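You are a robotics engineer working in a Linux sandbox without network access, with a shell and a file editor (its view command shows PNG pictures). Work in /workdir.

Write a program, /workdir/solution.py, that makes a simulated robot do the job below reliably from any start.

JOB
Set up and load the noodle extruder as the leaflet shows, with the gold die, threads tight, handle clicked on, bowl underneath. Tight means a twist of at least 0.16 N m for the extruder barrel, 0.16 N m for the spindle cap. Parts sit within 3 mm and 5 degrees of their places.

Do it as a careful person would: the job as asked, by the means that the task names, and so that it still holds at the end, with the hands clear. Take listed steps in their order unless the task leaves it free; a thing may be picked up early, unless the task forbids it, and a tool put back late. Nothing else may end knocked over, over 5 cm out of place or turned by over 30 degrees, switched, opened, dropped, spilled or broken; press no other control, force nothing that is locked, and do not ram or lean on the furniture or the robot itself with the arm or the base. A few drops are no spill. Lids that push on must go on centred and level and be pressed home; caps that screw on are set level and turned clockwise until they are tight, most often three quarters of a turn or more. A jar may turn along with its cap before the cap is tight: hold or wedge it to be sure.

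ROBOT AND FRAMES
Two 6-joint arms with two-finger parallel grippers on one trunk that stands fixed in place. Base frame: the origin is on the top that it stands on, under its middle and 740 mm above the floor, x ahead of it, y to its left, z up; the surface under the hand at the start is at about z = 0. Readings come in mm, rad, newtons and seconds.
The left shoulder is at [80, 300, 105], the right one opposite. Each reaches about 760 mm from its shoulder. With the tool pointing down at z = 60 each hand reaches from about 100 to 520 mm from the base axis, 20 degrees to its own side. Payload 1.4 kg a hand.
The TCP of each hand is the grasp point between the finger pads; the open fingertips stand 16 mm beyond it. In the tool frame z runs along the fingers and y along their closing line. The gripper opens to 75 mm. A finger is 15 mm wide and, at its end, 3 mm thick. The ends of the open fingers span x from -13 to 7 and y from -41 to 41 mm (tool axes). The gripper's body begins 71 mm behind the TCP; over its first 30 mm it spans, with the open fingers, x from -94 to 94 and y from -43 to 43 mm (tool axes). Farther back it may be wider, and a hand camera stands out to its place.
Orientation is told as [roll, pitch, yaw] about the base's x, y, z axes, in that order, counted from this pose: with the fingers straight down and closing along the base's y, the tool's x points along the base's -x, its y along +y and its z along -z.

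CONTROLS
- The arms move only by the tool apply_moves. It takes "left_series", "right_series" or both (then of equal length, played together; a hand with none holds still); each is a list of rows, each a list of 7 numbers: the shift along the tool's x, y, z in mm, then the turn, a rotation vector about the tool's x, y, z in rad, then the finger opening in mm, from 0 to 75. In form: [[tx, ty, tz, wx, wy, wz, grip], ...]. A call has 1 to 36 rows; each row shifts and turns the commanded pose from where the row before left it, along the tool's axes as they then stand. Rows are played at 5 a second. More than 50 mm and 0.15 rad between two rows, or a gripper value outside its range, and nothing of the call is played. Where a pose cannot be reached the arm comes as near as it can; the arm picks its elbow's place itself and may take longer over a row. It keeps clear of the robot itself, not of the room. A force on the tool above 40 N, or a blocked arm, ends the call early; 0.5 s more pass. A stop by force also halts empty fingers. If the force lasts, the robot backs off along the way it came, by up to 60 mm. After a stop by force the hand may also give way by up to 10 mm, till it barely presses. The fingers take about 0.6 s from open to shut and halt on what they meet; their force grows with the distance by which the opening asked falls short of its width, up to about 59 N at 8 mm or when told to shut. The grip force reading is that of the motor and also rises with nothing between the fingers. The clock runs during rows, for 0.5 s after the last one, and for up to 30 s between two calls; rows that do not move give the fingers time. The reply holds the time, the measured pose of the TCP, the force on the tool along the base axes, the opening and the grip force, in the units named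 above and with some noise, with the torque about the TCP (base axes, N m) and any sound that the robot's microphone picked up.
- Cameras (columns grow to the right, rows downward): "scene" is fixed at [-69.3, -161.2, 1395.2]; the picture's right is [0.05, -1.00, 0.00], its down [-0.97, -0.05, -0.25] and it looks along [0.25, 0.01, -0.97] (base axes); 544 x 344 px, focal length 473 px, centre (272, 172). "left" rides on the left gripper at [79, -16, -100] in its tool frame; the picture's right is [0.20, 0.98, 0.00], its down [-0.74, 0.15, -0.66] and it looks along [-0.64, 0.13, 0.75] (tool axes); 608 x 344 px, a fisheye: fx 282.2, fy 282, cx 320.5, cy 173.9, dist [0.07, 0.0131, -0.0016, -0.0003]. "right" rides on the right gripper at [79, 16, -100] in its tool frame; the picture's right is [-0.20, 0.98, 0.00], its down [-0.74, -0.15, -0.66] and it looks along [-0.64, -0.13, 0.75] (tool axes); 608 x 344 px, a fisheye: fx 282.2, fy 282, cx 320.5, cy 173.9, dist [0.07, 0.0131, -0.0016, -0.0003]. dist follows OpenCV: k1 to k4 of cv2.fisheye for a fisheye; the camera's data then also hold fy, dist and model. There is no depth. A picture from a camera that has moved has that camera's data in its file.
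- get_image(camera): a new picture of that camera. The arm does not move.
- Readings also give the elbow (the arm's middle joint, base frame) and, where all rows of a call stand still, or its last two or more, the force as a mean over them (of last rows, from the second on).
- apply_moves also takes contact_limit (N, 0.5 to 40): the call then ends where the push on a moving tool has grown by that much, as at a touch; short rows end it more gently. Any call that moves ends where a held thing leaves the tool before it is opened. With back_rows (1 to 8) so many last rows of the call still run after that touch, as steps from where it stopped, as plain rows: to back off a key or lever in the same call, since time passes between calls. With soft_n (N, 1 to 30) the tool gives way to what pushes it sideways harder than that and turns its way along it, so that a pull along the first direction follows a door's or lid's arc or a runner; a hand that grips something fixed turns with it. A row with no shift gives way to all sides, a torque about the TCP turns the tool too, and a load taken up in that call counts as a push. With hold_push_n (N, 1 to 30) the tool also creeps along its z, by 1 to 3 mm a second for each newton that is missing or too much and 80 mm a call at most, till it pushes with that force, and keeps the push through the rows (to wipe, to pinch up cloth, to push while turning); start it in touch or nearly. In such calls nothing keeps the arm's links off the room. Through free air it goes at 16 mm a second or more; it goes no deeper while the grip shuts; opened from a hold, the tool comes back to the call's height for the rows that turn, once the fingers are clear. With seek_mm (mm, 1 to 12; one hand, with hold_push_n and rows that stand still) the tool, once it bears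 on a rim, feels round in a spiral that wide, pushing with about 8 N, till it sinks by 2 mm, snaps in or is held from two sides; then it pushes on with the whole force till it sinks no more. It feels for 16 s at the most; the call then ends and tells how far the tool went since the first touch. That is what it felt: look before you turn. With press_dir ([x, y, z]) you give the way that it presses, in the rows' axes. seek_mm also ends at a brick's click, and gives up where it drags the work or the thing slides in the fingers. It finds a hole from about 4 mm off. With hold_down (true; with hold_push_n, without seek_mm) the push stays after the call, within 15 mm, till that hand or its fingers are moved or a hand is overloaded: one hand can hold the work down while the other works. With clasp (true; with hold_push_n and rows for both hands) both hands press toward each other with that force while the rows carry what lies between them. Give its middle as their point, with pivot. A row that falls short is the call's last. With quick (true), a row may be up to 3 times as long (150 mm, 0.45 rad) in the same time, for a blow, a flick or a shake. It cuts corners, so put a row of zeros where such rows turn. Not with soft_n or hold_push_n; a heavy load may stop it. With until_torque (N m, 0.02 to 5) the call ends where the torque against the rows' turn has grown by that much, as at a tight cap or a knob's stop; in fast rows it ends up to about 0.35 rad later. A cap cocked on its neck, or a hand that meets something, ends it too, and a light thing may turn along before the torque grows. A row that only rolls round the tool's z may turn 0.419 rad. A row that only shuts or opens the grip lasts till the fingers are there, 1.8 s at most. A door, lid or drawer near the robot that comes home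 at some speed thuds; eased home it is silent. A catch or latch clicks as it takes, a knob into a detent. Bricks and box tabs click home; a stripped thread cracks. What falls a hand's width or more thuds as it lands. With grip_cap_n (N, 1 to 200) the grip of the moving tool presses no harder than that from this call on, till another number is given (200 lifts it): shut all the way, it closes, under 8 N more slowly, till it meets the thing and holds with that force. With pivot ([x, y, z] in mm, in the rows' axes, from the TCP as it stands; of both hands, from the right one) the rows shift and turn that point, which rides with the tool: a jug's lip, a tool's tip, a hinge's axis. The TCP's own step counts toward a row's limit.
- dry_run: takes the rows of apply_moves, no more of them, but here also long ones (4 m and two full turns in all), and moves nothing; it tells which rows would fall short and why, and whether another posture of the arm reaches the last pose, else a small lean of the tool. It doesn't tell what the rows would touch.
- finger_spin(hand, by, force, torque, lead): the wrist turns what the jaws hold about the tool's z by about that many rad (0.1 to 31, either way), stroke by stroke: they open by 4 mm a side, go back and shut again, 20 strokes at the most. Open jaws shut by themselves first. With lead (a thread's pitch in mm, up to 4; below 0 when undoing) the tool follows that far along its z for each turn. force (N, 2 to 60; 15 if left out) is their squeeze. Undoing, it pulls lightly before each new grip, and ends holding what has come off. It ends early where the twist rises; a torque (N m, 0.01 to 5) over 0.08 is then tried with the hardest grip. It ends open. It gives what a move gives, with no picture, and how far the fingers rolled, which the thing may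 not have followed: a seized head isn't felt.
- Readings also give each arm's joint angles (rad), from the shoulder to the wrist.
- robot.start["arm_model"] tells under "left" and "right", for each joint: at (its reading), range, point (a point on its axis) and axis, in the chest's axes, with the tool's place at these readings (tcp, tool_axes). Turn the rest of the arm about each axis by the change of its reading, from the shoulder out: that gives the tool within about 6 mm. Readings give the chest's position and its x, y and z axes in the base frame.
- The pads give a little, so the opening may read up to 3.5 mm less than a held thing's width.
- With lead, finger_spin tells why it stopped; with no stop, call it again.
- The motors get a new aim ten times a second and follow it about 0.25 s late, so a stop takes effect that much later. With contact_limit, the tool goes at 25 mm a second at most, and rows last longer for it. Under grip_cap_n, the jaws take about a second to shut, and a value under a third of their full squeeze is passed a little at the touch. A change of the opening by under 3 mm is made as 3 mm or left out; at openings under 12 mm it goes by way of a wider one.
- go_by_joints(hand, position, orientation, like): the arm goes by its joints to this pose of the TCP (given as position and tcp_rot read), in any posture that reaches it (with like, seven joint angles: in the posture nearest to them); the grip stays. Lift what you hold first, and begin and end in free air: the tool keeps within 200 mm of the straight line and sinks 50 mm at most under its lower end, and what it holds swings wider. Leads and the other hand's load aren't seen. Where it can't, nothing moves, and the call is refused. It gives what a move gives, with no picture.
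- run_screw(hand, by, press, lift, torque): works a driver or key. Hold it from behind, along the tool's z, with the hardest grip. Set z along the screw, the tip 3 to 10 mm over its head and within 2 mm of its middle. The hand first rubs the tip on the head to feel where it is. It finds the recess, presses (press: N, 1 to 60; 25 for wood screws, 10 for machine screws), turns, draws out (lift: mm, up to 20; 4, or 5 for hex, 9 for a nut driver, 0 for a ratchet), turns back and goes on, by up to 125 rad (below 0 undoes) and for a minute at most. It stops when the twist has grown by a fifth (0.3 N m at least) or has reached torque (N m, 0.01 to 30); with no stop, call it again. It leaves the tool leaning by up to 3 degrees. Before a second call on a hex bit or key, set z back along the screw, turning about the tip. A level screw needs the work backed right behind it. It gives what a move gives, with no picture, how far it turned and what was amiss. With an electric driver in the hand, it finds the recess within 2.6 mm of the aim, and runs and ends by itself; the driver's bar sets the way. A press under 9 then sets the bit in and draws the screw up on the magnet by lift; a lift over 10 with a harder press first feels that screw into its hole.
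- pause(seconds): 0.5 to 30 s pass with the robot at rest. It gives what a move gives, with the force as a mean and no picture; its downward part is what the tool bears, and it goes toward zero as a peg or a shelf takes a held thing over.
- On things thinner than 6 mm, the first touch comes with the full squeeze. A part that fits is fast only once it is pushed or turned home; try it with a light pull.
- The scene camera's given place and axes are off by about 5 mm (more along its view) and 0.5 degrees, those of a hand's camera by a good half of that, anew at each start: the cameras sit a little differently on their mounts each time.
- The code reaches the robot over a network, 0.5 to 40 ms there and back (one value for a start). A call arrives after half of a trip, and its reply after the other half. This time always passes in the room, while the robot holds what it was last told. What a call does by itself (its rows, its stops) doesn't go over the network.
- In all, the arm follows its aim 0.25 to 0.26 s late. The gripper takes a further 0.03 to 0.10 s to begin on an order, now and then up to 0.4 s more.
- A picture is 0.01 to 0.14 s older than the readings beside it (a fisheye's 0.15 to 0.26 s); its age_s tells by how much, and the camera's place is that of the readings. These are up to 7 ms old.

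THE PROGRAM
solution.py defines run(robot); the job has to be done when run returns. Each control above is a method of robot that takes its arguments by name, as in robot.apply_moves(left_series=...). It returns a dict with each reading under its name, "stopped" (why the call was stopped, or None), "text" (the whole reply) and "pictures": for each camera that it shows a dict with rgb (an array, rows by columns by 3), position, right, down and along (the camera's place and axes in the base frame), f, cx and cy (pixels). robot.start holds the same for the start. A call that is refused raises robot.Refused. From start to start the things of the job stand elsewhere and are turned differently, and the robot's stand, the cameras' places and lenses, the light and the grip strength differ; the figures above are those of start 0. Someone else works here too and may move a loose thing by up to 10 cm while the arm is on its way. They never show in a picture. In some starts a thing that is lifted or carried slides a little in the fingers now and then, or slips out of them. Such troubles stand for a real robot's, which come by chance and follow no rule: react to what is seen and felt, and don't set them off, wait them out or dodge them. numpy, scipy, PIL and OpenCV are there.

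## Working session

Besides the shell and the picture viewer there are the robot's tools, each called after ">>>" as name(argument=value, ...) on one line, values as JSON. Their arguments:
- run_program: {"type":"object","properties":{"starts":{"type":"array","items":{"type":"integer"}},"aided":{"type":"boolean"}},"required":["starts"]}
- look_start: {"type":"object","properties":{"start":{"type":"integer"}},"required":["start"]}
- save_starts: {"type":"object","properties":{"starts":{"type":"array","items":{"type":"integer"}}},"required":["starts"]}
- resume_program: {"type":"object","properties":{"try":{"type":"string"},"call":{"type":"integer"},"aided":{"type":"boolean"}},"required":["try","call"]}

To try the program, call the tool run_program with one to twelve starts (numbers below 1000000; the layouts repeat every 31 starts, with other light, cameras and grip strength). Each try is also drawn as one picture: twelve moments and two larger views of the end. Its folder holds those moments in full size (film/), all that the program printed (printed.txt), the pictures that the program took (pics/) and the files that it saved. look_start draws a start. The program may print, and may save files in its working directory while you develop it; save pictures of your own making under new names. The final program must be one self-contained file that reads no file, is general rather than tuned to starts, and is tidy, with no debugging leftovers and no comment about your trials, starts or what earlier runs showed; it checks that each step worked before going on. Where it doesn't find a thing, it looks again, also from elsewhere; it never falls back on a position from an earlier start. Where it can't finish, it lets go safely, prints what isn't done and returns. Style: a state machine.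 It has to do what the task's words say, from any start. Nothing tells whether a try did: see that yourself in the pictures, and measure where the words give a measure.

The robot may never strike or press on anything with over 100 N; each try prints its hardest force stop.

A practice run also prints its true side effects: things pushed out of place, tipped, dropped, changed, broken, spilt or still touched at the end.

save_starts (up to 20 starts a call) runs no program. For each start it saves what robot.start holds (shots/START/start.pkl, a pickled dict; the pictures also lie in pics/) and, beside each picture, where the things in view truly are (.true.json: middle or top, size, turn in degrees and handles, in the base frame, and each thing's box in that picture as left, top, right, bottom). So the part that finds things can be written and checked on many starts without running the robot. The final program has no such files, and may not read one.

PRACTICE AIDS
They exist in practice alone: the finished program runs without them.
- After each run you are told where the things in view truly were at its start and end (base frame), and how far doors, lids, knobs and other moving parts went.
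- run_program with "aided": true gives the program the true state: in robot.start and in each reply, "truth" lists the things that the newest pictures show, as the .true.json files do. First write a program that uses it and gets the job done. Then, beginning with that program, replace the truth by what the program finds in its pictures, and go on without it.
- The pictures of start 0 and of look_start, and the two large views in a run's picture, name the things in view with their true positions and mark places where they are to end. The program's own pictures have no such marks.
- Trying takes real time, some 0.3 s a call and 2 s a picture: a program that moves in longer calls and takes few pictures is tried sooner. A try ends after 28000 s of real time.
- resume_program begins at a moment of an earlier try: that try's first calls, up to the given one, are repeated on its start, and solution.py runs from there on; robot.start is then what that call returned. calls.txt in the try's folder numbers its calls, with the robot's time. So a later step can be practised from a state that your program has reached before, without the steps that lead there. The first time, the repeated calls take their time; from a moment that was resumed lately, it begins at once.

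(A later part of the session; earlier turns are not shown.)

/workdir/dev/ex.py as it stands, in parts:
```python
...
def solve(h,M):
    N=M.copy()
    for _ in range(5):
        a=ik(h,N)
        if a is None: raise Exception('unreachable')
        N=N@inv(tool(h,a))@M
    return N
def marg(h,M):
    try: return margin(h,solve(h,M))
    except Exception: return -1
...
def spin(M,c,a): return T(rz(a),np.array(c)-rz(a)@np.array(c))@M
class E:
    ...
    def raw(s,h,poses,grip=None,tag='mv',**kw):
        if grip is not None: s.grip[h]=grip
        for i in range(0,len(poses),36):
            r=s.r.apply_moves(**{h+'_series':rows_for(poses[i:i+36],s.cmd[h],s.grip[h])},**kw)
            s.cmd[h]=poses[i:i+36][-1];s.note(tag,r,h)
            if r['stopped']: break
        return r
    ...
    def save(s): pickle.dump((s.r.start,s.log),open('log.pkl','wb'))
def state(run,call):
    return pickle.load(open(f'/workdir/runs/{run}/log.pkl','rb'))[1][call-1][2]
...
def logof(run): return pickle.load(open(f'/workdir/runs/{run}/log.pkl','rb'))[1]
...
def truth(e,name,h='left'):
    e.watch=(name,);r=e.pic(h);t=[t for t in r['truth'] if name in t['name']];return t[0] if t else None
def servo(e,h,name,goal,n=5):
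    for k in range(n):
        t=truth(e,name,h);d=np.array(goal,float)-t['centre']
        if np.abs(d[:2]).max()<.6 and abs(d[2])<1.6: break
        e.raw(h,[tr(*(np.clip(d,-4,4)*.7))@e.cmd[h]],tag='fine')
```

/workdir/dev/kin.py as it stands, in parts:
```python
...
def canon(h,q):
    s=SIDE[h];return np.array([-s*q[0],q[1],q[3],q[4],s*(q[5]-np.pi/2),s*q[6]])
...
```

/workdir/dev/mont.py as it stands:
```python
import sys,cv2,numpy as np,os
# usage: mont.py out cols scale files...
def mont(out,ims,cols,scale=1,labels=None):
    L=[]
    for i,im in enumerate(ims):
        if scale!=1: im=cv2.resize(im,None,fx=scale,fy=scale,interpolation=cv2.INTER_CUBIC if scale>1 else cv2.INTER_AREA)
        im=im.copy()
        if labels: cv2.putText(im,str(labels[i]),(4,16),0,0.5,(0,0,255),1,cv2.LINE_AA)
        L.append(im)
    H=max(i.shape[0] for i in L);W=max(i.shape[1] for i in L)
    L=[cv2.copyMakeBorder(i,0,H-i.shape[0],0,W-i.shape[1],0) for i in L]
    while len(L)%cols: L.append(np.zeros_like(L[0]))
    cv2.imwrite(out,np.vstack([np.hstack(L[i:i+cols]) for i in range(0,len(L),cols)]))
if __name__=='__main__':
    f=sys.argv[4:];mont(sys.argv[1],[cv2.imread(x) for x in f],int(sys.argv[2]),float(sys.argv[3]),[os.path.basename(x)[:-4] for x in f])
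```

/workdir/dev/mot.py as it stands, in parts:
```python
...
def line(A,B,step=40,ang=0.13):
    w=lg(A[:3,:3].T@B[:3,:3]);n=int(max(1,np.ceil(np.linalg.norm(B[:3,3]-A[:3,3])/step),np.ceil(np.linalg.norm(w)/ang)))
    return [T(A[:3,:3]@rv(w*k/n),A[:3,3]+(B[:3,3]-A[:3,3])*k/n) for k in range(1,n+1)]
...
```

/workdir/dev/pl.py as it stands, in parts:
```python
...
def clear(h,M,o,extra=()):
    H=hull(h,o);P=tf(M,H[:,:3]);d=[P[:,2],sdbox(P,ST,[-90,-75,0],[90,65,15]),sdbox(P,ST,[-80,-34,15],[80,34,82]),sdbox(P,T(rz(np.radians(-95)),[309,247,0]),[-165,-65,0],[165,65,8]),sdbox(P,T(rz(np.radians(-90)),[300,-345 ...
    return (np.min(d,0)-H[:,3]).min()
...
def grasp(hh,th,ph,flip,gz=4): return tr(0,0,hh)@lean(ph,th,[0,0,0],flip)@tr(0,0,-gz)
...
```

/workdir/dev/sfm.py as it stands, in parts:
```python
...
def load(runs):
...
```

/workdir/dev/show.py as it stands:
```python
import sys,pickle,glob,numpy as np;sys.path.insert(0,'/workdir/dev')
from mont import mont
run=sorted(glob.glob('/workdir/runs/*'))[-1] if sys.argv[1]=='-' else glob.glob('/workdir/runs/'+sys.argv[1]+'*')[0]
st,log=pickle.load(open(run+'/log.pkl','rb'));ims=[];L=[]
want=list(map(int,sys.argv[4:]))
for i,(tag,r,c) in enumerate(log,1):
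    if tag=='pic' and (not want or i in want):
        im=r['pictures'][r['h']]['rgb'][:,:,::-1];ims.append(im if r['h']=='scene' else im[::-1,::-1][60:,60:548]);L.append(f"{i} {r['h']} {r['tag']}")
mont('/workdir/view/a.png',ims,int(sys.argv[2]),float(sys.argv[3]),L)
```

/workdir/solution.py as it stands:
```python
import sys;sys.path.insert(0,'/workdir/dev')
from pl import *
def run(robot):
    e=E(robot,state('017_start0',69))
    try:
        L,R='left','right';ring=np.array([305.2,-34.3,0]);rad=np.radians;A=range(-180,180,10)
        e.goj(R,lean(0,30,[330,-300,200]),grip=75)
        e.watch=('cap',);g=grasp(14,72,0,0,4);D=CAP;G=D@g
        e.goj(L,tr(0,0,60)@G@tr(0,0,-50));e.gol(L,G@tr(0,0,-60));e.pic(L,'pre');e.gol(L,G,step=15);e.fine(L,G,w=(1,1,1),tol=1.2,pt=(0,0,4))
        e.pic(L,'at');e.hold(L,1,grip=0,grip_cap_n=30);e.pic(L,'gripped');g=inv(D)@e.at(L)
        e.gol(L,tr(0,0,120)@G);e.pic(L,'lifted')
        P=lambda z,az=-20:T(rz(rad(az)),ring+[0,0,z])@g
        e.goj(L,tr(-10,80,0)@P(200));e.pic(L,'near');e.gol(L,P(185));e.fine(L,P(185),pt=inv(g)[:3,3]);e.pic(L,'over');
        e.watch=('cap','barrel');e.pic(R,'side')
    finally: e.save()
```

View /workdir/view/a.png

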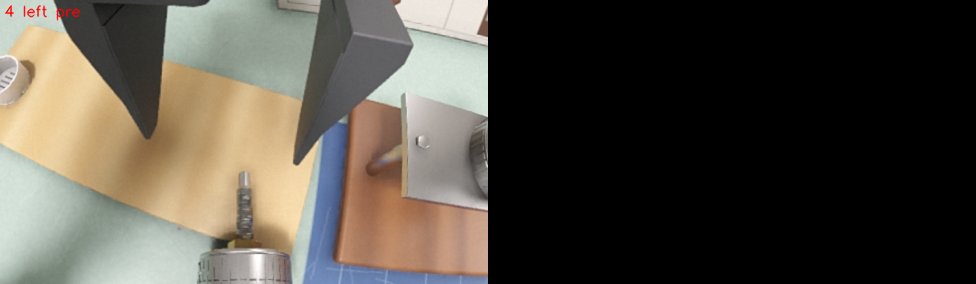

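```bash
cd /workdir; python3 -c "
import sys;sys.path.insert(0,'dev')
from pl import *
for th in (72,80,90):
  g=grasp(14,th,0,0,4);G=CAP@g;print(th,[round(marg('left',x),2) for x in (G,G@tr(0,0,-30),G@tr(0,0,-60),tr(0,0,40)@G,tr(0,0,80)@G)],clear('left',G,75))
  print([ (az,round(marg('left',T(rz(np.radians(az)),[305,-34,150])@g),2)) for az in range(-140,40,20)])
"
sed -i 's/e.goj(L,tr(0,0,60)@G@tr(0,0,-50));e.gol(L,G@tr(0,0,-60));/e.goj(L,lean(0,0,[240,125,130]));e.goj(L,G@tr(0,0,-45));/; s/e.gol(L,tr(0,0,120)@G);e.pic(L,.lifted.)/e.gol(L,tr(0,0,30)@G);e.goj(L,lean(0,10,[240,140,140]));e.pic(L,"lifted")/' solution.py
```

```text
72 [np.float64(0.27), np.float64(0.14), np.float64(0.02), np.float64(0.12), np.float64(-0.03)] 14.337669185680703
[(-140, np.float64(-0.66)), (-120, np.float64(0.29)), (-100, np.float64(0.51)), (-80, np.float64(0.77)), (-60, np.float64(0.69)), (-40, np.float64(0.72)), (-20, np.float64(0.69)), (0, np.float64(0.37)), (20, np.float64(-0.07))]
80 [np.float64(0.36), np.float64(0.23), np.float64(0.11), np.float64(0.2), np.float64(0.05)] 18.314407548073156
[(-140, np.float64(-0.93)), (-120, np.float64(0.14)), (-100, np.float64(0.43)), (-80, np.float64(0.63)), (-60, np.float64(0.55)), (-40, np.float64(0.58)), (-20, np.float64(0.62)), (0, np.float64(0.24)), (20, np.float64(-0.31))]
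90 [np.float64(0.46), np.float64(0.34), np.float64(0.22), np.float64(0.3), np.float64(0.14)] 17.677158891683217
[(-140, np.float64(-1.29)), (-120, np.float64(-0.88)), (-100, np.float64(0.37)), (-80, np.float64(0.48)), (-60, np.float64(0.4)), (-40, np.float64(0.43)), (-20, np.float64(0.57)), (0, np.float64(0.14)), (20, np.float64(-1.01))]
```

>>> resume_program(try="017_start0", call=332, aided=true)

```text
start 0: the program ran to its end; ended at 308 s after 23 calls; force stops 0; side effects: nx cap is still touched; picture: runs/019_start0/film.png
truly, at the start (base frame, mm): noodle extruder stand middle [300.0, -34.0, 47.0], turned -91.0 degrees; round hole die middle [439.0, 204.0, 11.0], turned -8.0 degrees; buckwheat dough roll middle [247.0, -182.0, 39.0], turned -46.0 degrees; extruder piston middle [346.0, -182.0, 20.0], turned -38.0 degrees; blue noodle bowl middle [382.0, -480.0, 23.0], turned 95.0 degrees; extruder barrel middle [355.0, 121.0, 36.0], turned 123.0 degrees; spindle cap middle [241.0, 127.0, 24.0], turned 49.0 degrees; spindle handle middle [300.0, -351.0, 19.0], turned -90.0 degrees; extruder parts board middle [309.0, 247.0, 4.0], turned -95.0 degrees; slotted die middle [311.0, 376.0, 19.0], turned -95.0 degrees; dough board middle [300.0, -345.0, 4.0], turned -90.0 degrees; noodle extruder leaflet middle [593.0, -61.0, 133.0], turned -82.0 degrees; purple towel middle [641.0, -490.0, 23.0], its own corners [[645.0, -409.0, 3.0], [530.0, -507.0, 9.0], [741.0, -549.0, 3.0], [609.0, -416.0, 48.0]], 27% lying open
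truly, at the end (base frame, mm): noodle extruder stand middle [300.0, -34.0, 47.0], turned -91.0 degrees; extruder piston middle [306.0, -34.0, 158.0], turned -25.0 degrees; blue noodle bowl middle [382.0, -480.0, 23.0], turned 95.0 degrees; extruder barrel middle [305.0, -34.0, 120.0], turned 162.0 degrees; spindle cap middle [304.0, -35.0, 230.0], turned 149.0 degrees; spindle handle middle [300.0, -351.0, 19.0], turned -90.0 degrees; dough board middle [300.0, -345.0, 4.0], turned -90.0 degrees; noodle extruder leaflet middle [593.0, -61.0, 133.0], turned -82.0 degrees; extruder parts board middle [309.0, 247.0, 4.0], turned -95.0 degrees; purple towel middle [641.0, -490.0, 23.0], its own corners [[645.0, -409.0, 3.0], [530.0, -507.0, 9.0], [741.0, -549.0, 3.0], [609.0, -416.0, 48.0]], 27% lying open; slotted die middle [311.0, 376.0, 19.0], turned -95.0 degrees
```

```bash
cd /workdir; cat $(ls -d runs/*|tail -1)/out.txt; python3 dev/show.py - 3 .8
```

```text
1 mv r t288 at [ 331.9 -299.4  199.7] e [1.3 1.1 0.1] [-0.3  0.1 -0.2] F [0.8 0.6 1.8] T [0.03, 0.04, -0.05] w 74.4 0.1  
2 mv l t290 at [241.6 127.4 133.5] e [1.3 2.3 3.6] [ 0.3 -0.2 -0.4] F [-1.5  1.5 -1.9] T [0.02, -0.02, -0.06] w 74.8 0.1  
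3 mv l t292 at [234.7 126.   75.2] e [-2.  -0.7  2. ] [ 0.1 -0.9 -0.1] F [-2.1 -0.4  0.5] T [0.04, -0.03, 0.01] w 74.8 0.1  
4 pic left pre [('le cap', [241.0, 127.0, 24.0], 49.0, 105)]
5 mv l t294 at [211.2 125.6  37.7] e [-1.1  0.9  1.7] [ 0.3  0.2 -0.2] F [1.8 1.  1.1] T [0.04, -0.01, -0.01] w 74.8 0.1  
6 fine l t294 at [212.8 124.9  35.8] e [-0.3  1.1  1.8] [ 0.1 -0.1 -0.2] F [-0.2 -0.6  1.2] T [0.07, -0.09, -0.02] w 74.8 0.2  
7 pic left at [('le cap', [241.0, 127.0, 24.0], 49.0, 105)]
8 mv l t296 at [212.5 124.1  35.4] e [-0.8  0.3  1.3] [ 0.  -0.2 -0. ] F [ 1.3 -0.7  0. ] T [0.02, 0.01, -0.05] w 56.8 28.1  
9 pic left gripped [('le cap', [241.0, 127.0, 24.0], 45.0, 104)]
10 mv l t297 at [213.5 124.3  59.6] e [ 0.6 -0.3 -6.1] [-0.3 -0.7 -0. ] F [ 0.3  0.4 -2.7] T [-0.07, 0.03, 0.01] w 56.8 28.1  
11 mv l t299 at [239.7 140.6 139.2] e [-0.4  0.6 -0.9] [ 0.3  0.8 -0.1] F [ 2.3 -1.5  0.1] T [0.0, 0.02, -0.05] w 56.8 28.2  
12 pic left lifted [('le cap', [268.0, 141.0, 150.0], 158.0, 62)]
13 mv l t302 at [287.2  47.9 205.2] e [ -4.4   0.8 -10.9] [ 2.3  1.4 -0.4] F [ 2.2  3.1 -4.6] T [-0.01, 0.02, -0.08] w 56.8 28.2  
14 pic left near [('le cap', [290.0, 46.0, 234.0], 148.0, 2)]
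15 mv l t303 at [298.4 -28.4 187.7] e [ -3.2   4.6 -12.8] [ 2.8  1.1 -0.7] F [ 0.   2.2 -2.3] T [0.03, 0.02, -0.06] w 56.8 28.3  
16 fine l t304 at [300.6 -32.9 196.2] e [ -3.5   4.7 -13.9] [ 2.7  1.2 -0.6] F [-0.6  3.1 -3.8] T [-0.02, 0.0, -0.03] w 56.8 28.1  
17 fine l t305 at [301.2 -35.9 201.5] e [ -3.8   2.6 -12.2] [ 2.3  0.9 -0.9] F [ 0.1  4.1 -3. ] T [-0.02, -0.02, -0.06] w 56.8 27.7  
18 fine l t305 at [302.4 -34.8 201.2] e [ -3.1   1.6 -11.5] [ 2.3  0.9 -0.9] F [ 0.6 -2.3 -0.4] T [0.02, 0.05, 0.0] w 56.8 28.1  
19 fine l t306 at [302.  -34.5 202.2] e [ -2.7   1.4 -10.8] [ 2.2  0.9 -0.7] F [ 0.9 -1.8 -1. ] T [0.02, 0.0, -0.03] w 56.8 27.8  
20 fine l t307 at [302.6 -31.9 198.3] e [ -2.1   2.5 -12.6] [ 2.4  1.1 -0.4] F [-1.4  5.  -5.8] T [-0.01, -0.06, 0.06] w 56.8 28.2  
21 fine l t308 at [302.1 -32.4 200. ] e [ -1.8   3.4 -12.3] [ 2.7  1.2 -0.2] F [ 0.3 -5.3 -0.1] T [0.04, 0.0, 0.07] w 56.8 28.3  
22 pic left over [('le cap', [304.0, -34.0, 229.0], 149.0, 1)]
23 pic right side [('barrel', [305.0, -34.0, 120.0], 162.0, 0), ('le cap', [304.0, -35.0, 230.0], 149.0, 1)]
```

View /workdir/view/a.png

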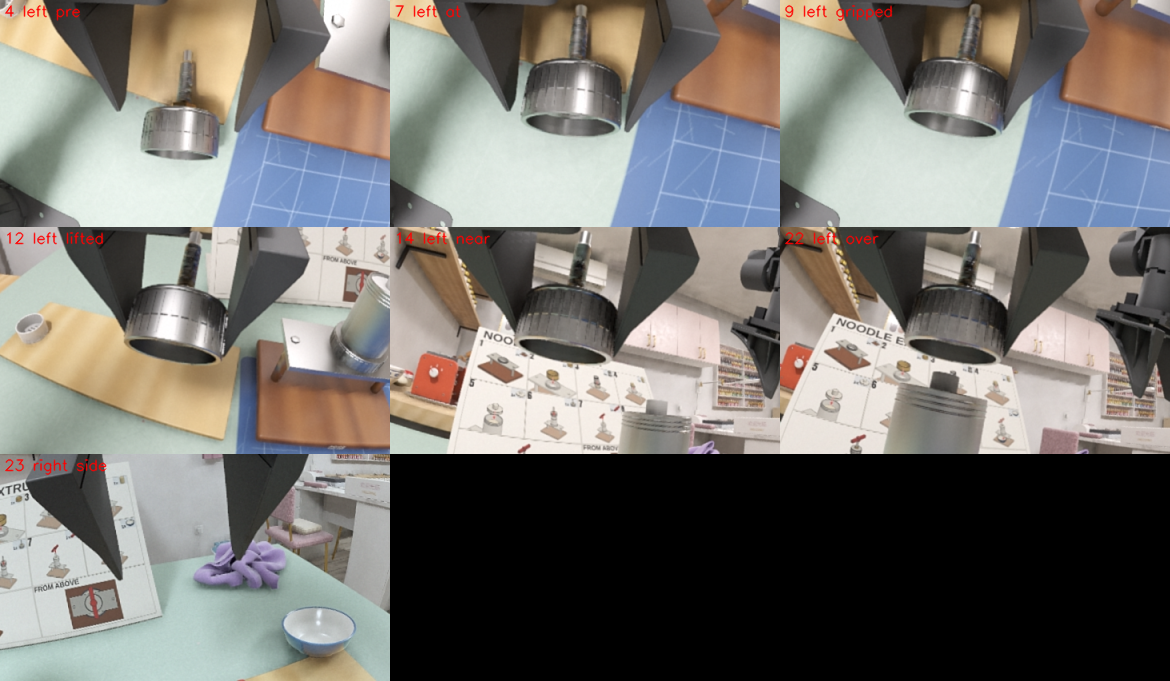

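```bash
cd /workdir; tail -3 runs/019_start0/calls.txt; cat > solution.py <<'EOF'
import sys;sys.path.insert(0,'/workdir/dev')
from pl import *
def run(robot):
    e=E(robot,state('019_start0',23))
    try:
        L,R='left','right';ring=np.array([305.2,-34.3,0]);rad=np.radians;A=range(-180,180,10)
        e.raw(L,[tr(0,0,-8)@e.cmd[L],tr(0,0,-16)@e.cmd[L]]);servo(e,L,'cap',[305.4,-34,208])
        for k in range(9): e.raw(L,[tr(0,0,-3.5)@e.cmd[L]]);truth(e,'cap',L)
        C=e.cmd[L]
        for k in range(1,6):
            e.raw(L,[spin(C,ring,-rad(20*(k-1)+j*5)) for j in range(1,5)]);truth(e,'cap',L)
    finally: e.save()
EOF
```

```text
353 307.8 s apply_moves
354 307.9 s get_image
355 307.9 s get_image
```

>>> resume_program(try="019_start0", call=355, aided=true)

```text
start 0: the program ran to its end; ended at 327 s after 39 calls; force stops 0; side effects: nx cap is still touched; picture: runs/020_start0/film.png
truly, at the start (base frame, mm): noodle extruder stand middle [300.0, -34.0, 47.0], turned -91.0 degrees; round hole die middle [439.0, 204.0, 11.0], turned -8.0 degrees; buckwheat dough roll middle [247.0, -182.0, 39.0], turned -46.0 degrees; extruder piston middle [346.0, -182.0, 20.0], turned -38.0 degrees; blue noodle bowl middle [382.0, -480.0, 23.0], turned 95.0 degrees; extruder barrel middle [355.0, 121.0, 36.0], turned 123.0 degrees; spindle cap middle [241.0, 127.0, 24.0], turned 49.0 degrees; spindle handle middle [300.0, -351.0, 19.0], turned -90.0 degrees; extruder parts board middle [309.0, 247.0, 4.0], turned -95.0 degrees; slotted die middle [311.0, 376.0, 19.0], turned -95.0 degrees; dough board middle [300.0, -345.0, 4.0], turned -90.0 degrees; noodle extruder leaflet middle [593.0, -61.0, 133.0], turned -82.0 degrees;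 purple towel middle [641.0, -490.0, 23.0], its own corners [[645.0, -409.0, 3.0], [530.0, -507.0, 9.0], [741.0, -549.0, 3.0], [609.0, -416.0, 48.0]], 27% lying open
truly, at the end (base frame, mm): noodle extruder stand middle [300.0, -34.0, 47.0], turned -91.0 degrees; blue noodle bowl middle [382.0, -480.0, 23.0], turned 95.0 degrees; extruder barrel middle [305.0, -34.0, 120.0], turned 162.0 degrees; spindle cap middle [296.0, -33.0, 207.0], turned 49.0 degrees; spindle handle middle [300.0, -351.0, 19.0], turned -90.0 degrees; dough board middle [300.0, -345.0, 4.0], turned -90.0 degrees; noodle extruder leaflet middle [593.0, -61.0, 133.0], turned -82.0 degrees; extruder parts board middle [309.0, 247.0, 4.0], turned -95.0 degrees; purple towel middle [641.0, -490.0, 23.0], its own corners [[645.0, -409.0, 3.0], [530.0, -507.0, 9.0], [741.0, -549.0, 3.0], [609.0, -416.0, 48.0]], 27% lying open
```

```bash
cd /workdir; cat $(ls -d runs/*|tail -1)/out.txt; python3 dev/show.py - 5 .5
```

```text
1 mv l t309 at [300.2 -33.3 188.3] e [-3.6  2.5 -8. ] [ 2.2  1.  -0.4] F [-0.1 -1.1  0.5] T [0.11, 0.09, -0.02] w 56.8 27.6  
2 pic left  [('le cap', [302.0, -34.0, 217.0], 149.0, 2)]
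3 fine l t309 at [302.8 -32.9 186.1] e [-3.9  3.  -7.1] [ 2.1  1.  -0.3] F [-2.3  2.7 -0.6] T [0.07, 0.0, 0.07] w 56.8 27.8  
4 pic left  [('le cap', [303.0, -35.0, 216.0], 149.0, 3)]
5 fine l t310 at [304.2 -31.9 184.3] e [-4.1  3.1 -6.5] [ 2.1  1.  -0.1] F [ 0.2 -0.9 -0.3] T [0.02, 0.01, 0.03] w 56.8 27.6  
6 pic left  [('le cap', [305.0, -34.0, 213.0], 149.0, 3)]
7 fine l t311 at [304.8 -31.3 180.8] e [-3.7  3.6 -6.7] [ 2.1  1.  -0.1] F [-0.5 -0.9 -0.1] T [0.05, -0.01, 0.06] w 56.8 27.9  
8 pic left  [('le cap', [305.0, -33.0, 210.0], 149.0, 3)]
9 fine l t312 at [304.8 -33.5 178.6] e [-4.1  1.9 -8. ] [ 2.1  1.  -0.3] F [-0.9  1.7 -0.5] T [0.05, 0.04, -0.03] w 56.8 27.7  
10 pic left  [('le cap', [306.0, -35.0, 208.0], 149.0, 3)]
11 fine l t312 at [305.3 -32.5 177.6] e [-3.5  2.1 -8.8] [ 2.2  1.1 -0.2] F [-2.3  4.7 -3.6] T [-0.04, 0.04, 0.04] w 56.8 27.8  
12 mv l t313 at [304.8 -33.4 176.7] e [-3.3  1.5 -5.6] [ 1.8  0.8 -0.2] F [ 0.  -0.7  1.3] T [0.09, 0.13, -0.04] w 56.8 27.4  
13 pic left  [('le cap', [306.0, -35.0, 207.0], 149.0, 3)]
14 mv l t314 at [305.9 -34.1 177.5] e [-2.8  0.8 -2.2] [ 1.3  0.5 -0.1] F [-1.   0.   0.9] T [0.18, 0.08, -0.03] w 56.8 27.4  
15 pic left  [('le cap', [306.0, -35.0, 207.0], 149.0, 3)]
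16 mv l t315 at [306.6 -34.9 178.1] e [-1.7  0.3  1.6] [ 0.4  0.1 -0.1] F [-0.5 -5.2  2.8] T [0.13, 0.13, 0.04] w 56.8 27.4  
17 pic left  [('le cap', [307.0, -36.0, 207.0], 149.0, 4)]
18 mv l t316 at [306.8 -35.  177.2] e [-1.5 -0.   4.7] [-0.  -0.2 -0.1] F [-1.5 -0.6  1.7] T [0.18, 0.08, 0.03] w 56.8 27.6  
19 pic left  [('le cap', [307.0, -36.0, 207.0], 149.0, 5)]
20 mv l t316 at [306.7 -35.5 177.4] e [-1.5 -0.   8.4] [-0.8 -0.6  0. ] F [-0.7 -0.2  3.3] T [0.19, 0.12, 0.0] w 56.8 27.2  
21 pic left  [('le cap', [307.0, -35.0, 208.0], 149.0, 5)]
22 mv l t317 at [307.  -36.1 177.3] e [-1.4 -0.5 11.9] [-1.1 -0.9 -0. ] F [-2.   0.1  5.1] T [0.24, 0.07, 0.03] w 56.8 27.4  
23 pic left  [('le cap', [307.0, -35.0, 208.0], 149.0, 5)]
24 mv l t318 at [307.6 -35.9 177.4] e [-1.2 -0.6 15.4] [-1.6 -1.1  0.2] F [-2.1  1.7  4.9] T [0.27, 0.09, 0.0] w 56.8 27.4  
25 pic left  [('le cap', [308.0, -35.0, 208.0], 149.0, 6)]
26 mv l t319 at [308.  -36.  177.3] e [-0.9 -0.8 18.8] [-2.  -1.4  0.3] F [-2.9  1.3  4.9] T [0.23, 0.11, 0.0] w 56.8 27.4  
27 pic left  [('le cap', [308.0, -35.0, 208.0], 150.0, 6)]
28 mv l t320 at [308.3 -36.2 177.5] e [-0.7 -1.  22.1] [-2.5 -1.8  0.4] F [-2.2  0.8  5.4] T [0.25, 0.09, 0.03] w 56.8 27.7  
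29 pic left  [('le cap', [308.0, -35.0, 208.0], 150.0, 7)]
30 mv l t321 at [306.7 -38.6 175.8] e [ 1.3 -4.1 22.8] [-3.1 -2.2  0.6] F [-2.3 -0.7  3.9] T [0.14, 0.0, 0.19] w 56.8 27.3  
31 pic left  [('le cap', [308.0, -38.0, 207.0], 130.0, 5)]
32 mv l t322 at [305.1 -37.3 176. ] e [ 1.6 -4.8 22.7] [-3.  -3.1 -0.2] F [-2.7  2.3  0.9] T [0.02, -0.09, 0.1] w 56.8 27.7  
33 pic left  [('le cap', [306.0, -38.0, 207.0], 109.0, 4)]
34 mv l t324 at [301.6 -35.  175.7] e [ 0.5 -4.3 20.4] [-2.8 -2.8 -0.7] F [-3.8  1.8  0.8] T [0.07, -0.04, 0.09] w 56.8 28.4  
35 pic left  [('le cap', [303.0, -37.0, 207.0], 89.0, 4)]
36 mv l t325 at [293.8 -32.3 175.9] e [-6.5 -4.1 16.7] [-2.5 -1.3 -2. ] F [-6.3  1.7  1.6] T [0.17, -0.03, 0.11] w 56.8 27.7  
37 pic left  [('le cap', [295.0, -35.0, 207.0], 67.0, 5)]
38 mv l t327 at [293.7 -29.3 176.7] e [-8.4 -2.4 12. ] [-1.4  1.6 -1. ] F [-9.2 -0.8  1. ] T [0.15, -0.06, 0.03] w 56.8 27.7  
39 pic left  [('le cap', [296.0, -33.0, 207.0], 49.0, 8)]
```

View /workdir/view/a.png

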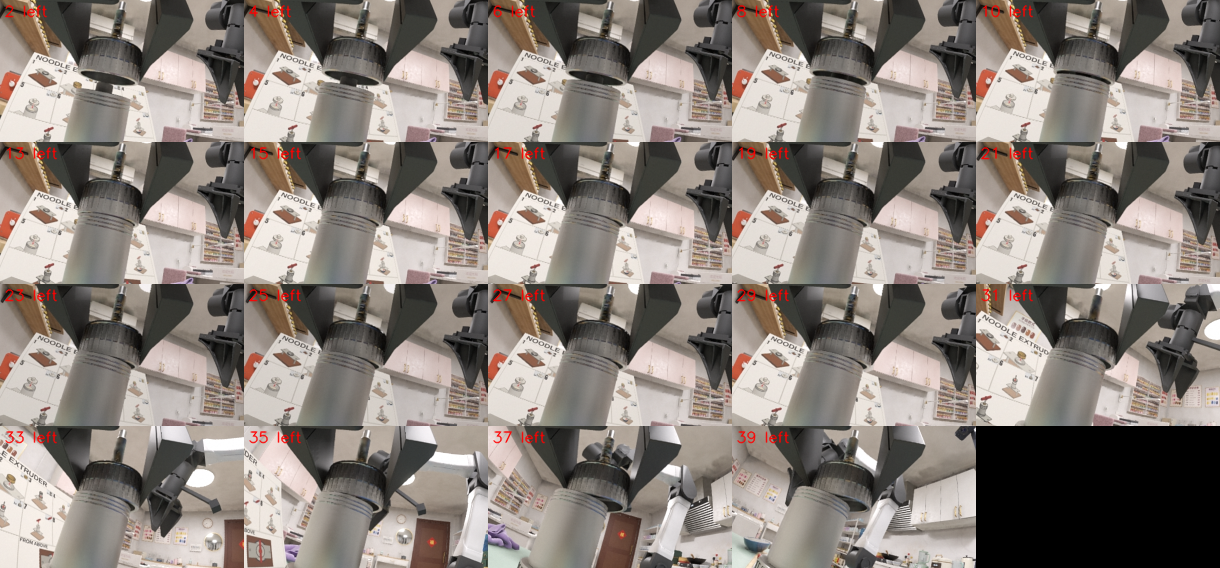

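```bash
cd /workdir; cat >> dev/pl.py <<'EOF'
def about(c,R,d=(0,0,0)): c=np.array(c,float);return T(R,c-R@c+d)
def funnel(C,c,u,alpha=10,off=4,pull=6,up=4,R=27,deep=3,end=12):
    """C: command with the part level and centred, its mouth `up` above the rim at c"""
    u=np.array(u,float);ax=np.cross([0,0,1.],u);z=np.array([0,0,1.]);c=np.array(c,float)+z*up;rad=np.radians
    D=lambda a,x,h:about(c,rv(ax*rad(a)),u*x+z*(h-up))@C
    keys=[D(alpha,off,up+R*np.sin(rad(alpha))),D(alpha,off,-deep),D(alpha,-pull,-deep),D(-1,-pull,-deep-5),D(0,0,-end)]
    out=[];M=C
    for K in keys: out.append(line(M,K,2.0,.03));M=K
    return out
def quiet(e,name,h):
    import io,contextlib
    with contextlib.redirect_stdout(io.StringIO()): t=truth(e,name,h)
    return t['centre'],t['tilt']
EOF
cat > solution.py <<'EOF'
import sys;sys.path.insert(0,'/workdir/dev')
from pl import *
def run(robot):
    e=E(robot,state('019_start0',23))
    try:
        L,R='left','right';ring=np.array([305.2,-34.3,159]);rad=np.radians;A=range(-180,180,10)
        e.raw(L,[tr(0,0,-8)@e.cmd[L],tr(0,0,-16)@e.cmd[L]]);servo(e,L,'cap',[305.4,-34,210]);C=e.cmd[L]
        f=np.array([np.cos(rad(-20)),np.sin(rad(-20)),0]);s=np.cross([0,0,1],f)
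        for nm,u in (('near',-f),('left',s),('far',f),('right',-s)):
            for err in (0,2,-2):
                w=np.cross([0,0,1],u)*err;res=[]
                e.raw(L,line(e.cmd[L],tr(*w)@C,5))
                for i,seg in enumerate(funnel(tr(*w)@C,ring+w,u,up=5)):
                    e.raw(L,seg)
                    if i: res.append(quiet(e,'cap',L))
                print('##',nm,err,res)
                e.raw(L,line(e.cmd[L],tr(0,0,14)@C,4))
    finally: e.save()
EOF
```

```text
(no output)
```

>>> resume_program(try="019_start0", call=355, aided=true)

```text
start 0: the program ran to its end; ended at 456 s after 143 calls; force stops 0; side effects: nx cap is still touched; picture: runs/021_start0/film.png
truly, at the start (base frame, mm): noodle extruder stand middle [300.0, -34.0, 47.0], turned -91.0 degrees; round hole die middle [439.0, 204.0, 11.0], turned -8.0 degrees; buckwheat dough roll middle [247.0, -182.0, 39.0], turned -46.0 degrees; extruder piston middle [346.0, -182.0, 20.0], turned -38.0 degrees; blue noodle bowl middle [382.0, -480.0, 23.0], turned 95.0 degrees; extruder barrel middle [355.0, 121.0, 36.0], turned 123.0 degrees; spindle cap middle [241.0, 127.0, 24.0], turned 49.0 degrees; spindle handle middle [300.0, -351.0, 19.0], turned -90.0 degrees; extruder parts board middle [309.0, 247.0, 4.0], turned -95.0 degrees; slotted die middle [311.0, 376.0, 19.0], turned -95.0 degrees; dough board middle [300.0, -345.0, 4.0], turned -90.0 degrees; noodle extruder leaflet middle [593.0, -61.0, 133.0], turned -82.0 degrees; purple towel middle [641.0, -490.0, 23.0], its own corners [[645.0, -409.0, 3.0], [530.0, -507.0, 9.0], [741.0, -549.0, 3.0], [609.0, -416.0, 48.0]], 27% lying open
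truly, at the end (base frame, mm): noodle extruder stand middle [300.0, -34.0, 47.0], turned -91.0 degrees; blue noodle bowl middle [382.0, -480.0, 23.0], turned 95.0 degrees; extruder barrel middle [305.0, -34.0, 120.0], turned 162.0 degrees; spindle cap middle [317.0, -37.0, 218.0], turned 149.0 degrees; spindle handle middle [300.0, -351.0, 19.0], turned -90.0 degrees; dough board middle [300.0, -345.0, 4.0], turned -90.0 degrees; noodle extruder leaflet middle [593.0, -61.0, 133.0], turned -82.0 degrees; extruder parts board middle [309.0, 247.0, 4.0], turned -95.0 degrees; purple towel middle [641.0, -490.0, 23.0], its own corners [[645.0, -409.0, 3.0], [530.0, -507.0, 9.0], [741.0, -549.0, 3.0], [609.0, -416.0, 48.0]], 27% lying open; slotted die middle [311.0, 376.0, 19.0], turned -95.0 degrees
```

```bash
cd /workdir; grep '##' $(ls -d runs/*|tail -1)/out.txt | sed 's/\.0//g'; head -22 $(ls -d runs/*|tail -1)/out.txt | tail -12
```

```text
## near 0 [([296, -31, 211], 14), ([304, -33, 209], 13), ([313, -38, 206], 2), ([313, -37, 207], 4)]
## near 2 [([296, -32, 210], 13), ([304, -37, 209], 11), ([314, -40, 206], 1), ([314, -39, 207], 3)]
## near -2 [([298, -29, 209], 11), ([301, -30, 210], 10), ([319, -36, 205], 4), ([318, -35, 205], 3)]
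## left 0 [([316, -21, 204], 11), ([317, -23, 203], 11), ([313, -37, 205], 4), ([313, -37, 205], 3)]
## left 2 [([315, -21, 204], 11), ([313, -25, 203], 11), ([312, -36, 205], 4), ([312, -37, 205], 3)]
## left -2 [([319, -22, 203], 12), ([319, -22, 203], 11), ([317, -37, 205], 4), ([317, -37, 205], 3)]
## far 0 [([327, -40, 202], 15), ([321, -38, 202], 15), ([310, -34, 205], 3), ([312, -34, 205], 2)]
## far 2 [([328, -38, 203], 14), ([321, -37, 202], 14), ([311, -33, 205], 3), ([315, -34, 205], 3)]
## far -2 [([326, -42, 202], 14), ([322, -39, 202], 14), ([311, -35, 205], 2), ([314, -37, 206], 2)]
## right 0 [([311, -51, 206], 10), ([311, -49, 206], 9), ([317, -34, 205], 4), ([317, -35, 205], 3)]
## right 2 [([313, -52, 206], 10), ([314, -49, 207], 8), ([320, -35, 205], 4), ([321, -35, 205], 3)]
## right -2 [([310, -51, 205], 10), ([310, -49, 206], 9), ([316, -34, 205], 4), ([317, -34, 205], 3)]
11 fine l t312 at [305.1 -32.9 180.7] e [-4.   2.8 -7.7] [ 2.1  0.9 -0.3] F [-0.6  0.3 -0.6] T [0.05, 0.04, 0.01] w 56.8 27.2  
12 mv l t313 at [305.1 -32.9 180.7] e [-4.   2.8 -7.7] [ 2.1  0.9 -0.3] F [-0.4  0.1 -0.7] T [0.03, 0.03, 0.02] w 56.8 27.3  
13 mv l t315 at [299.8 -32.9 181.8] e [ -0.7   0.7 -10.3] [ 2.3  1.2 -0.3] F [ 2.2 -5.  -0.3] T [0.0, 0.02, -0.06] w 56.8 27.9  
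14 mv l t317 at [299.7 -32.8 181.3] e [-1.   0.7  1.2] [ 0.2  0.2 -0.2] F [ 0.5 -2.   2.2] T [0.06, 0.09, 0.09] w 56.8 28.1  
16 mv l t318 at [308.  -34.8 178.4] e [-1.8  2.4 -1.3] [ 0.5  0.1 -0. ] F [-0.3  2.3 -1. ] T [-0.07, -0.03, 0.03] w 56.8 27.3  
18 mv l t320 at [312.6 -36.6 177. ] e [-2.6  1.6  1.4] [ 0.4 -0.2 -0.4] F [-2.6  2.2  1.8] T [0.18, 0.07, 0.07] w 56.8 27.6  
20 mv l t322 at [310.5 -37.7 177. ] e [ 1.2 -1.6  6.2] [-0.4 -0.3 -0.1] F [ 1.6 -2.1  1.8] T [0.16, 0.08, -0.01] w 56.8 27.8  
## near 0 [([296.0, -31.0, 211.0], 14), ([304.0, -33.0, 209.0], 13), ([313.0, -38.0, 206.0], 2), ([313.0, -37.0, 207.0], 4)]
22 mv l t324 at [307.5 -33.5 186.7] e [ -1.4   2.2 -14.7] [ 2.9  1.  -0.4] F [ 0.8 -0.1 -3.9] T [-0.06, -0.03, 0.01] w 56.8 28.0  
23 mv l t325 at [305.4 -34.9 179.4] e [-2.9  2.4 -8.5] [ 2.3  0.8 -0.7] F [-0.5  0.  -0.6] T [0.05, 0.03, -0.01] w 56.8 27.5  
24 mv l t327 at [299.5 -34.  180.5] e [ -0.5   1.3 -12.4] [ 2.7  1.3 -0.5] F [ 1.1 -2.  -1. ] T [0.0, 0.02, -0.05] w 56.8 27.6  
25 mv l t329 at [299.5 -34.  180.3] e [-0.3  1.7  0.2] [ 0.4  0.3 -0. ] F [-0.1  1.1  1.7] T [0.13, 0.13, -0.06] w 56.8 27.3  
```

```bash
cd /workdir; cat > dev/sid.py <<'EOF'
from pl import *
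import glob
def jac(h,a):
    M=fk(h,a);J=[]
    for i in range(6):
        d=np.zeros(6);d[i]=1e-5;N=fk(h,a+d);J.append(np.r_[(N[:3,3]-M[:3,3])/1e3,lg(N[:3,:3]@M[:3,:3].T)]/1e-5)
    return np.array(J).T
if __name__=='__main__':
  for h in SIDE:
    D=[]
    for run in sorted(glob.glob('/workdir/runs/0[012]*')):
        try: log=pickle.load(open(run+'/log.pkl','rb'))[1]
        except Exception: continue
        prev=None
        for tag,r,c in log:
            if tag not in('mv','fine') or not isinstance(c,tuple) or r['stopped'] or 'reach' in r['text'] or 'seek' in r['text'] or 'push' in r['text']: continue
            a=canon(h,r[h+'_joint angles']);qc=ik(h,c[0][h])
            if prev is not None and np.abs(prev-qc).max()<1e-6: continue
            prev=qc
            if np.abs(a-qc).max()>.15: continue
            D.append(np.r_[a,a-qc,jac(h,a).T@np.r_[r[h+'_force'],r[h+'_torque']]])
    D=np.array(D);print(h,len(D))
    for j in range(6):
        x=D[:,6+j];y=D[:,12+j];A=np.c_[x,np.ones(len(x))];w=np.ones(len(x))
        for _ in range(10):
            k=np.linalg.lstsq(A*w[:,None],y*w,rcond=None)[0];e=y-A@k;s=1.48*np.median(abs(e));w=1/np.sqrt(1+(e/s/2)**2)
        print(j+1,'K %.1f off %.2f res %.3f'%(*k,s),'dq pct',np.degrees(np.percentile(x,[2,16,50,84,98])).round(2))
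    pickle.dump(D,open(f'/tmp/sid_{h}.pkl','wb'))
EOF
cd dev; python3 sid.py
```

```text
left 325
1 K 6.7 off -0.13 res 0.432 dq pct [-0.59 -0.28 -0.03  0.3   0.99]
2 K 32.9 off -0.01 res 0.650 dq pct [-1.91 -0.61 -0.03  0.56  1.2 ]
3 K 56.5 off 0.02 res 0.836 dq pct [-1.13 -0.55  0.    0.63  1.66]
4 K 2.8 off 0.03 res 0.653 dq pct [-3.18 -0.47  0.38  1.42  2.6 ]
5 K 4.5 off -0.05 res 0.182 dq pct [-1.72 -0.7  -0.03  0.58  1.3 ]
6 K 9.4 off 0.00 res 0.096 dq pct [-1.11 -0.44  0.05  0.56  2.25]
right 56
1 K 15.2 off 0.02 res 0.213 dq pct [-0.48 -0.38 -0.16  0.11  0.43]
2 K -26.8 off 0.10 res 0.309 dq pct [-0.88 -0.03  0.18  0.49  0.73]
3 K 48.1 off -0.22 res 0.553 dq pct [-0.82 -0.49  0.    0.52  1.85]
4 K -48.3 off -0.17 res 0.389 dq pct [-0.55 -0.27 -0.02  0.27  0.66]
5 K -4.8 off 0.00 res 0.101 dq pct [-0.52 -0.23  0.11  0.43  0.54]
6 K 3.5 off -0.00 res 0.047 dq pct [-0.42 -0.22  0.07  0.37  0.54]
```

```bash
cd /workdir/dev; cat > sid2.py <<'EOF'
from sid import *
from scipy.optimize import least_squares
h='left';D=pickle.load(open(f'/tmp/sid_{h}.pkl','rb'));Js=np.array([jac(h,d[:6]) for d in D]);W=np.array([np.linalg.solve(J.T,d[12:]) for J,d in zip(Js,D)]);dq=D[:,6:12]
Ji=np.linalg.inv(Js.transpose(0,2,1))
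for name,sl in (('F',slice(0,3)),('T',slice(3,6))):
    f=lambda k:((np.einsum('nij,nj->ni',Ji,dq*k)-W)[:,sl]).ravel()
    r=least_squares(f,np.ones(6)*20,loss='soft_l1',f_scale=.5 if name=='F' else .03);print(name,r.x.round(1),1.48*np.median(abs(r.fun)),W[:,sl].std(0))
log=logof('020_start0')
for i in (10,11,13,15,17,19,21,23,25,27):
    tag,r,c=log[i];a=canon(h,r[h+'_joint angles']);print(np.degrees(a-ik(h,c[0][h])).round(2),(jac(h,a).T@np.r_[r[h+'_force'],r[h+'_torque']]).round(2),r[h+'_force'],r[h+'_torque'])
print(np.degrees(a))
EOF
python3 sid2.py
```

```text
F [ 6.5 11.5 12.7 -3.1  0.1  3.2] 1.5995914925429127 [1.752 2.767 2.733]
T [-0.9 -1.3  0.2  0.1  0.6  2. ] 0.054388303525676876 [0.089 0.064 0.1  ]
[-0.34  0.45 -0.09  2.36  0.15  0.25] [ 0.39  0.9   2.37  1.19  0.3  -0.11] [-2.3, 4.7, -3.6] [-0.04, 0.04, 0.04]
[-0.45  0.26 -0.23  2.22  0.15  0.25] [-0.21 -0.31 -0.52 -0.16 -0.11 -0.02] [0.0, -0.7, 1.3] [0.09, 0.13, -0.04]
[-0.34  0.07 -0.59  2.04  0.15  0.2 ] [-0.37 -0.18 -0.11  0.09 -0.07 -0.13] [-1.0, 0.0, 0.9] [0.18, 0.08, -0.03]
[-0.34 -0.25 -0.43  0.99  0.32  0.08] [-1.39 -0.5  -1.82 -0.84 -0.64  0.17] [-0.5, -5.2, 2.8] [0.13, 0.13, 0.04]
[-0.34 -0.48 -0.54  0.87  0.32 -0.15] [-0.63 -0.45 -0.51 -0.09 -0.11 -0.08] [-1.5, -0.6, 1.7] [0.18, 0.08, 0.03]
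[-0.45 -0.82 -0.47  0.29  0.55 -0.15] [-0.29 -1.05 -1.13 -0.33  0.03 -0.1 ] [-0.7, -0.2, 3.3] [0.19, 0.12, 0.0]
[-0.45 -1.07 -0.57 -0.11  0.55 -0.43] [-0.63 -1.77 -1.71 -0.53  0.09 -0.14] [-2.0, 0.1, 5.1] [0.24, 0.07, 0.03]
[-0.45 -1.33 -0.77 -0.17  0.83 -0.43] [-0.3  -1.79 -1.32 -0.3   0.27 -0.24] [-2.1, 1.7, 4.9] [0.27, 0.09, 0.0]
[-0.45 -1.6  -0.97 -0.22  0.95 -0.49] [-0.67 -1.81 -1.37 -0.35  0.14 -0.16] [-2.9, 1.3, 4.9] [0.23, 0.11, 0.0]
[-0.51 -1.88 -1.09 -0.44  1.23 -0.49] [-0.53 -1.93 -1.69 -0.51  0.17 -0.17] [-2.2, 0.8, 5.4] [0.25, 0.09, 0.03]
[-70.474  -6.303 127.483 -12.204  49.114  21.429]
```

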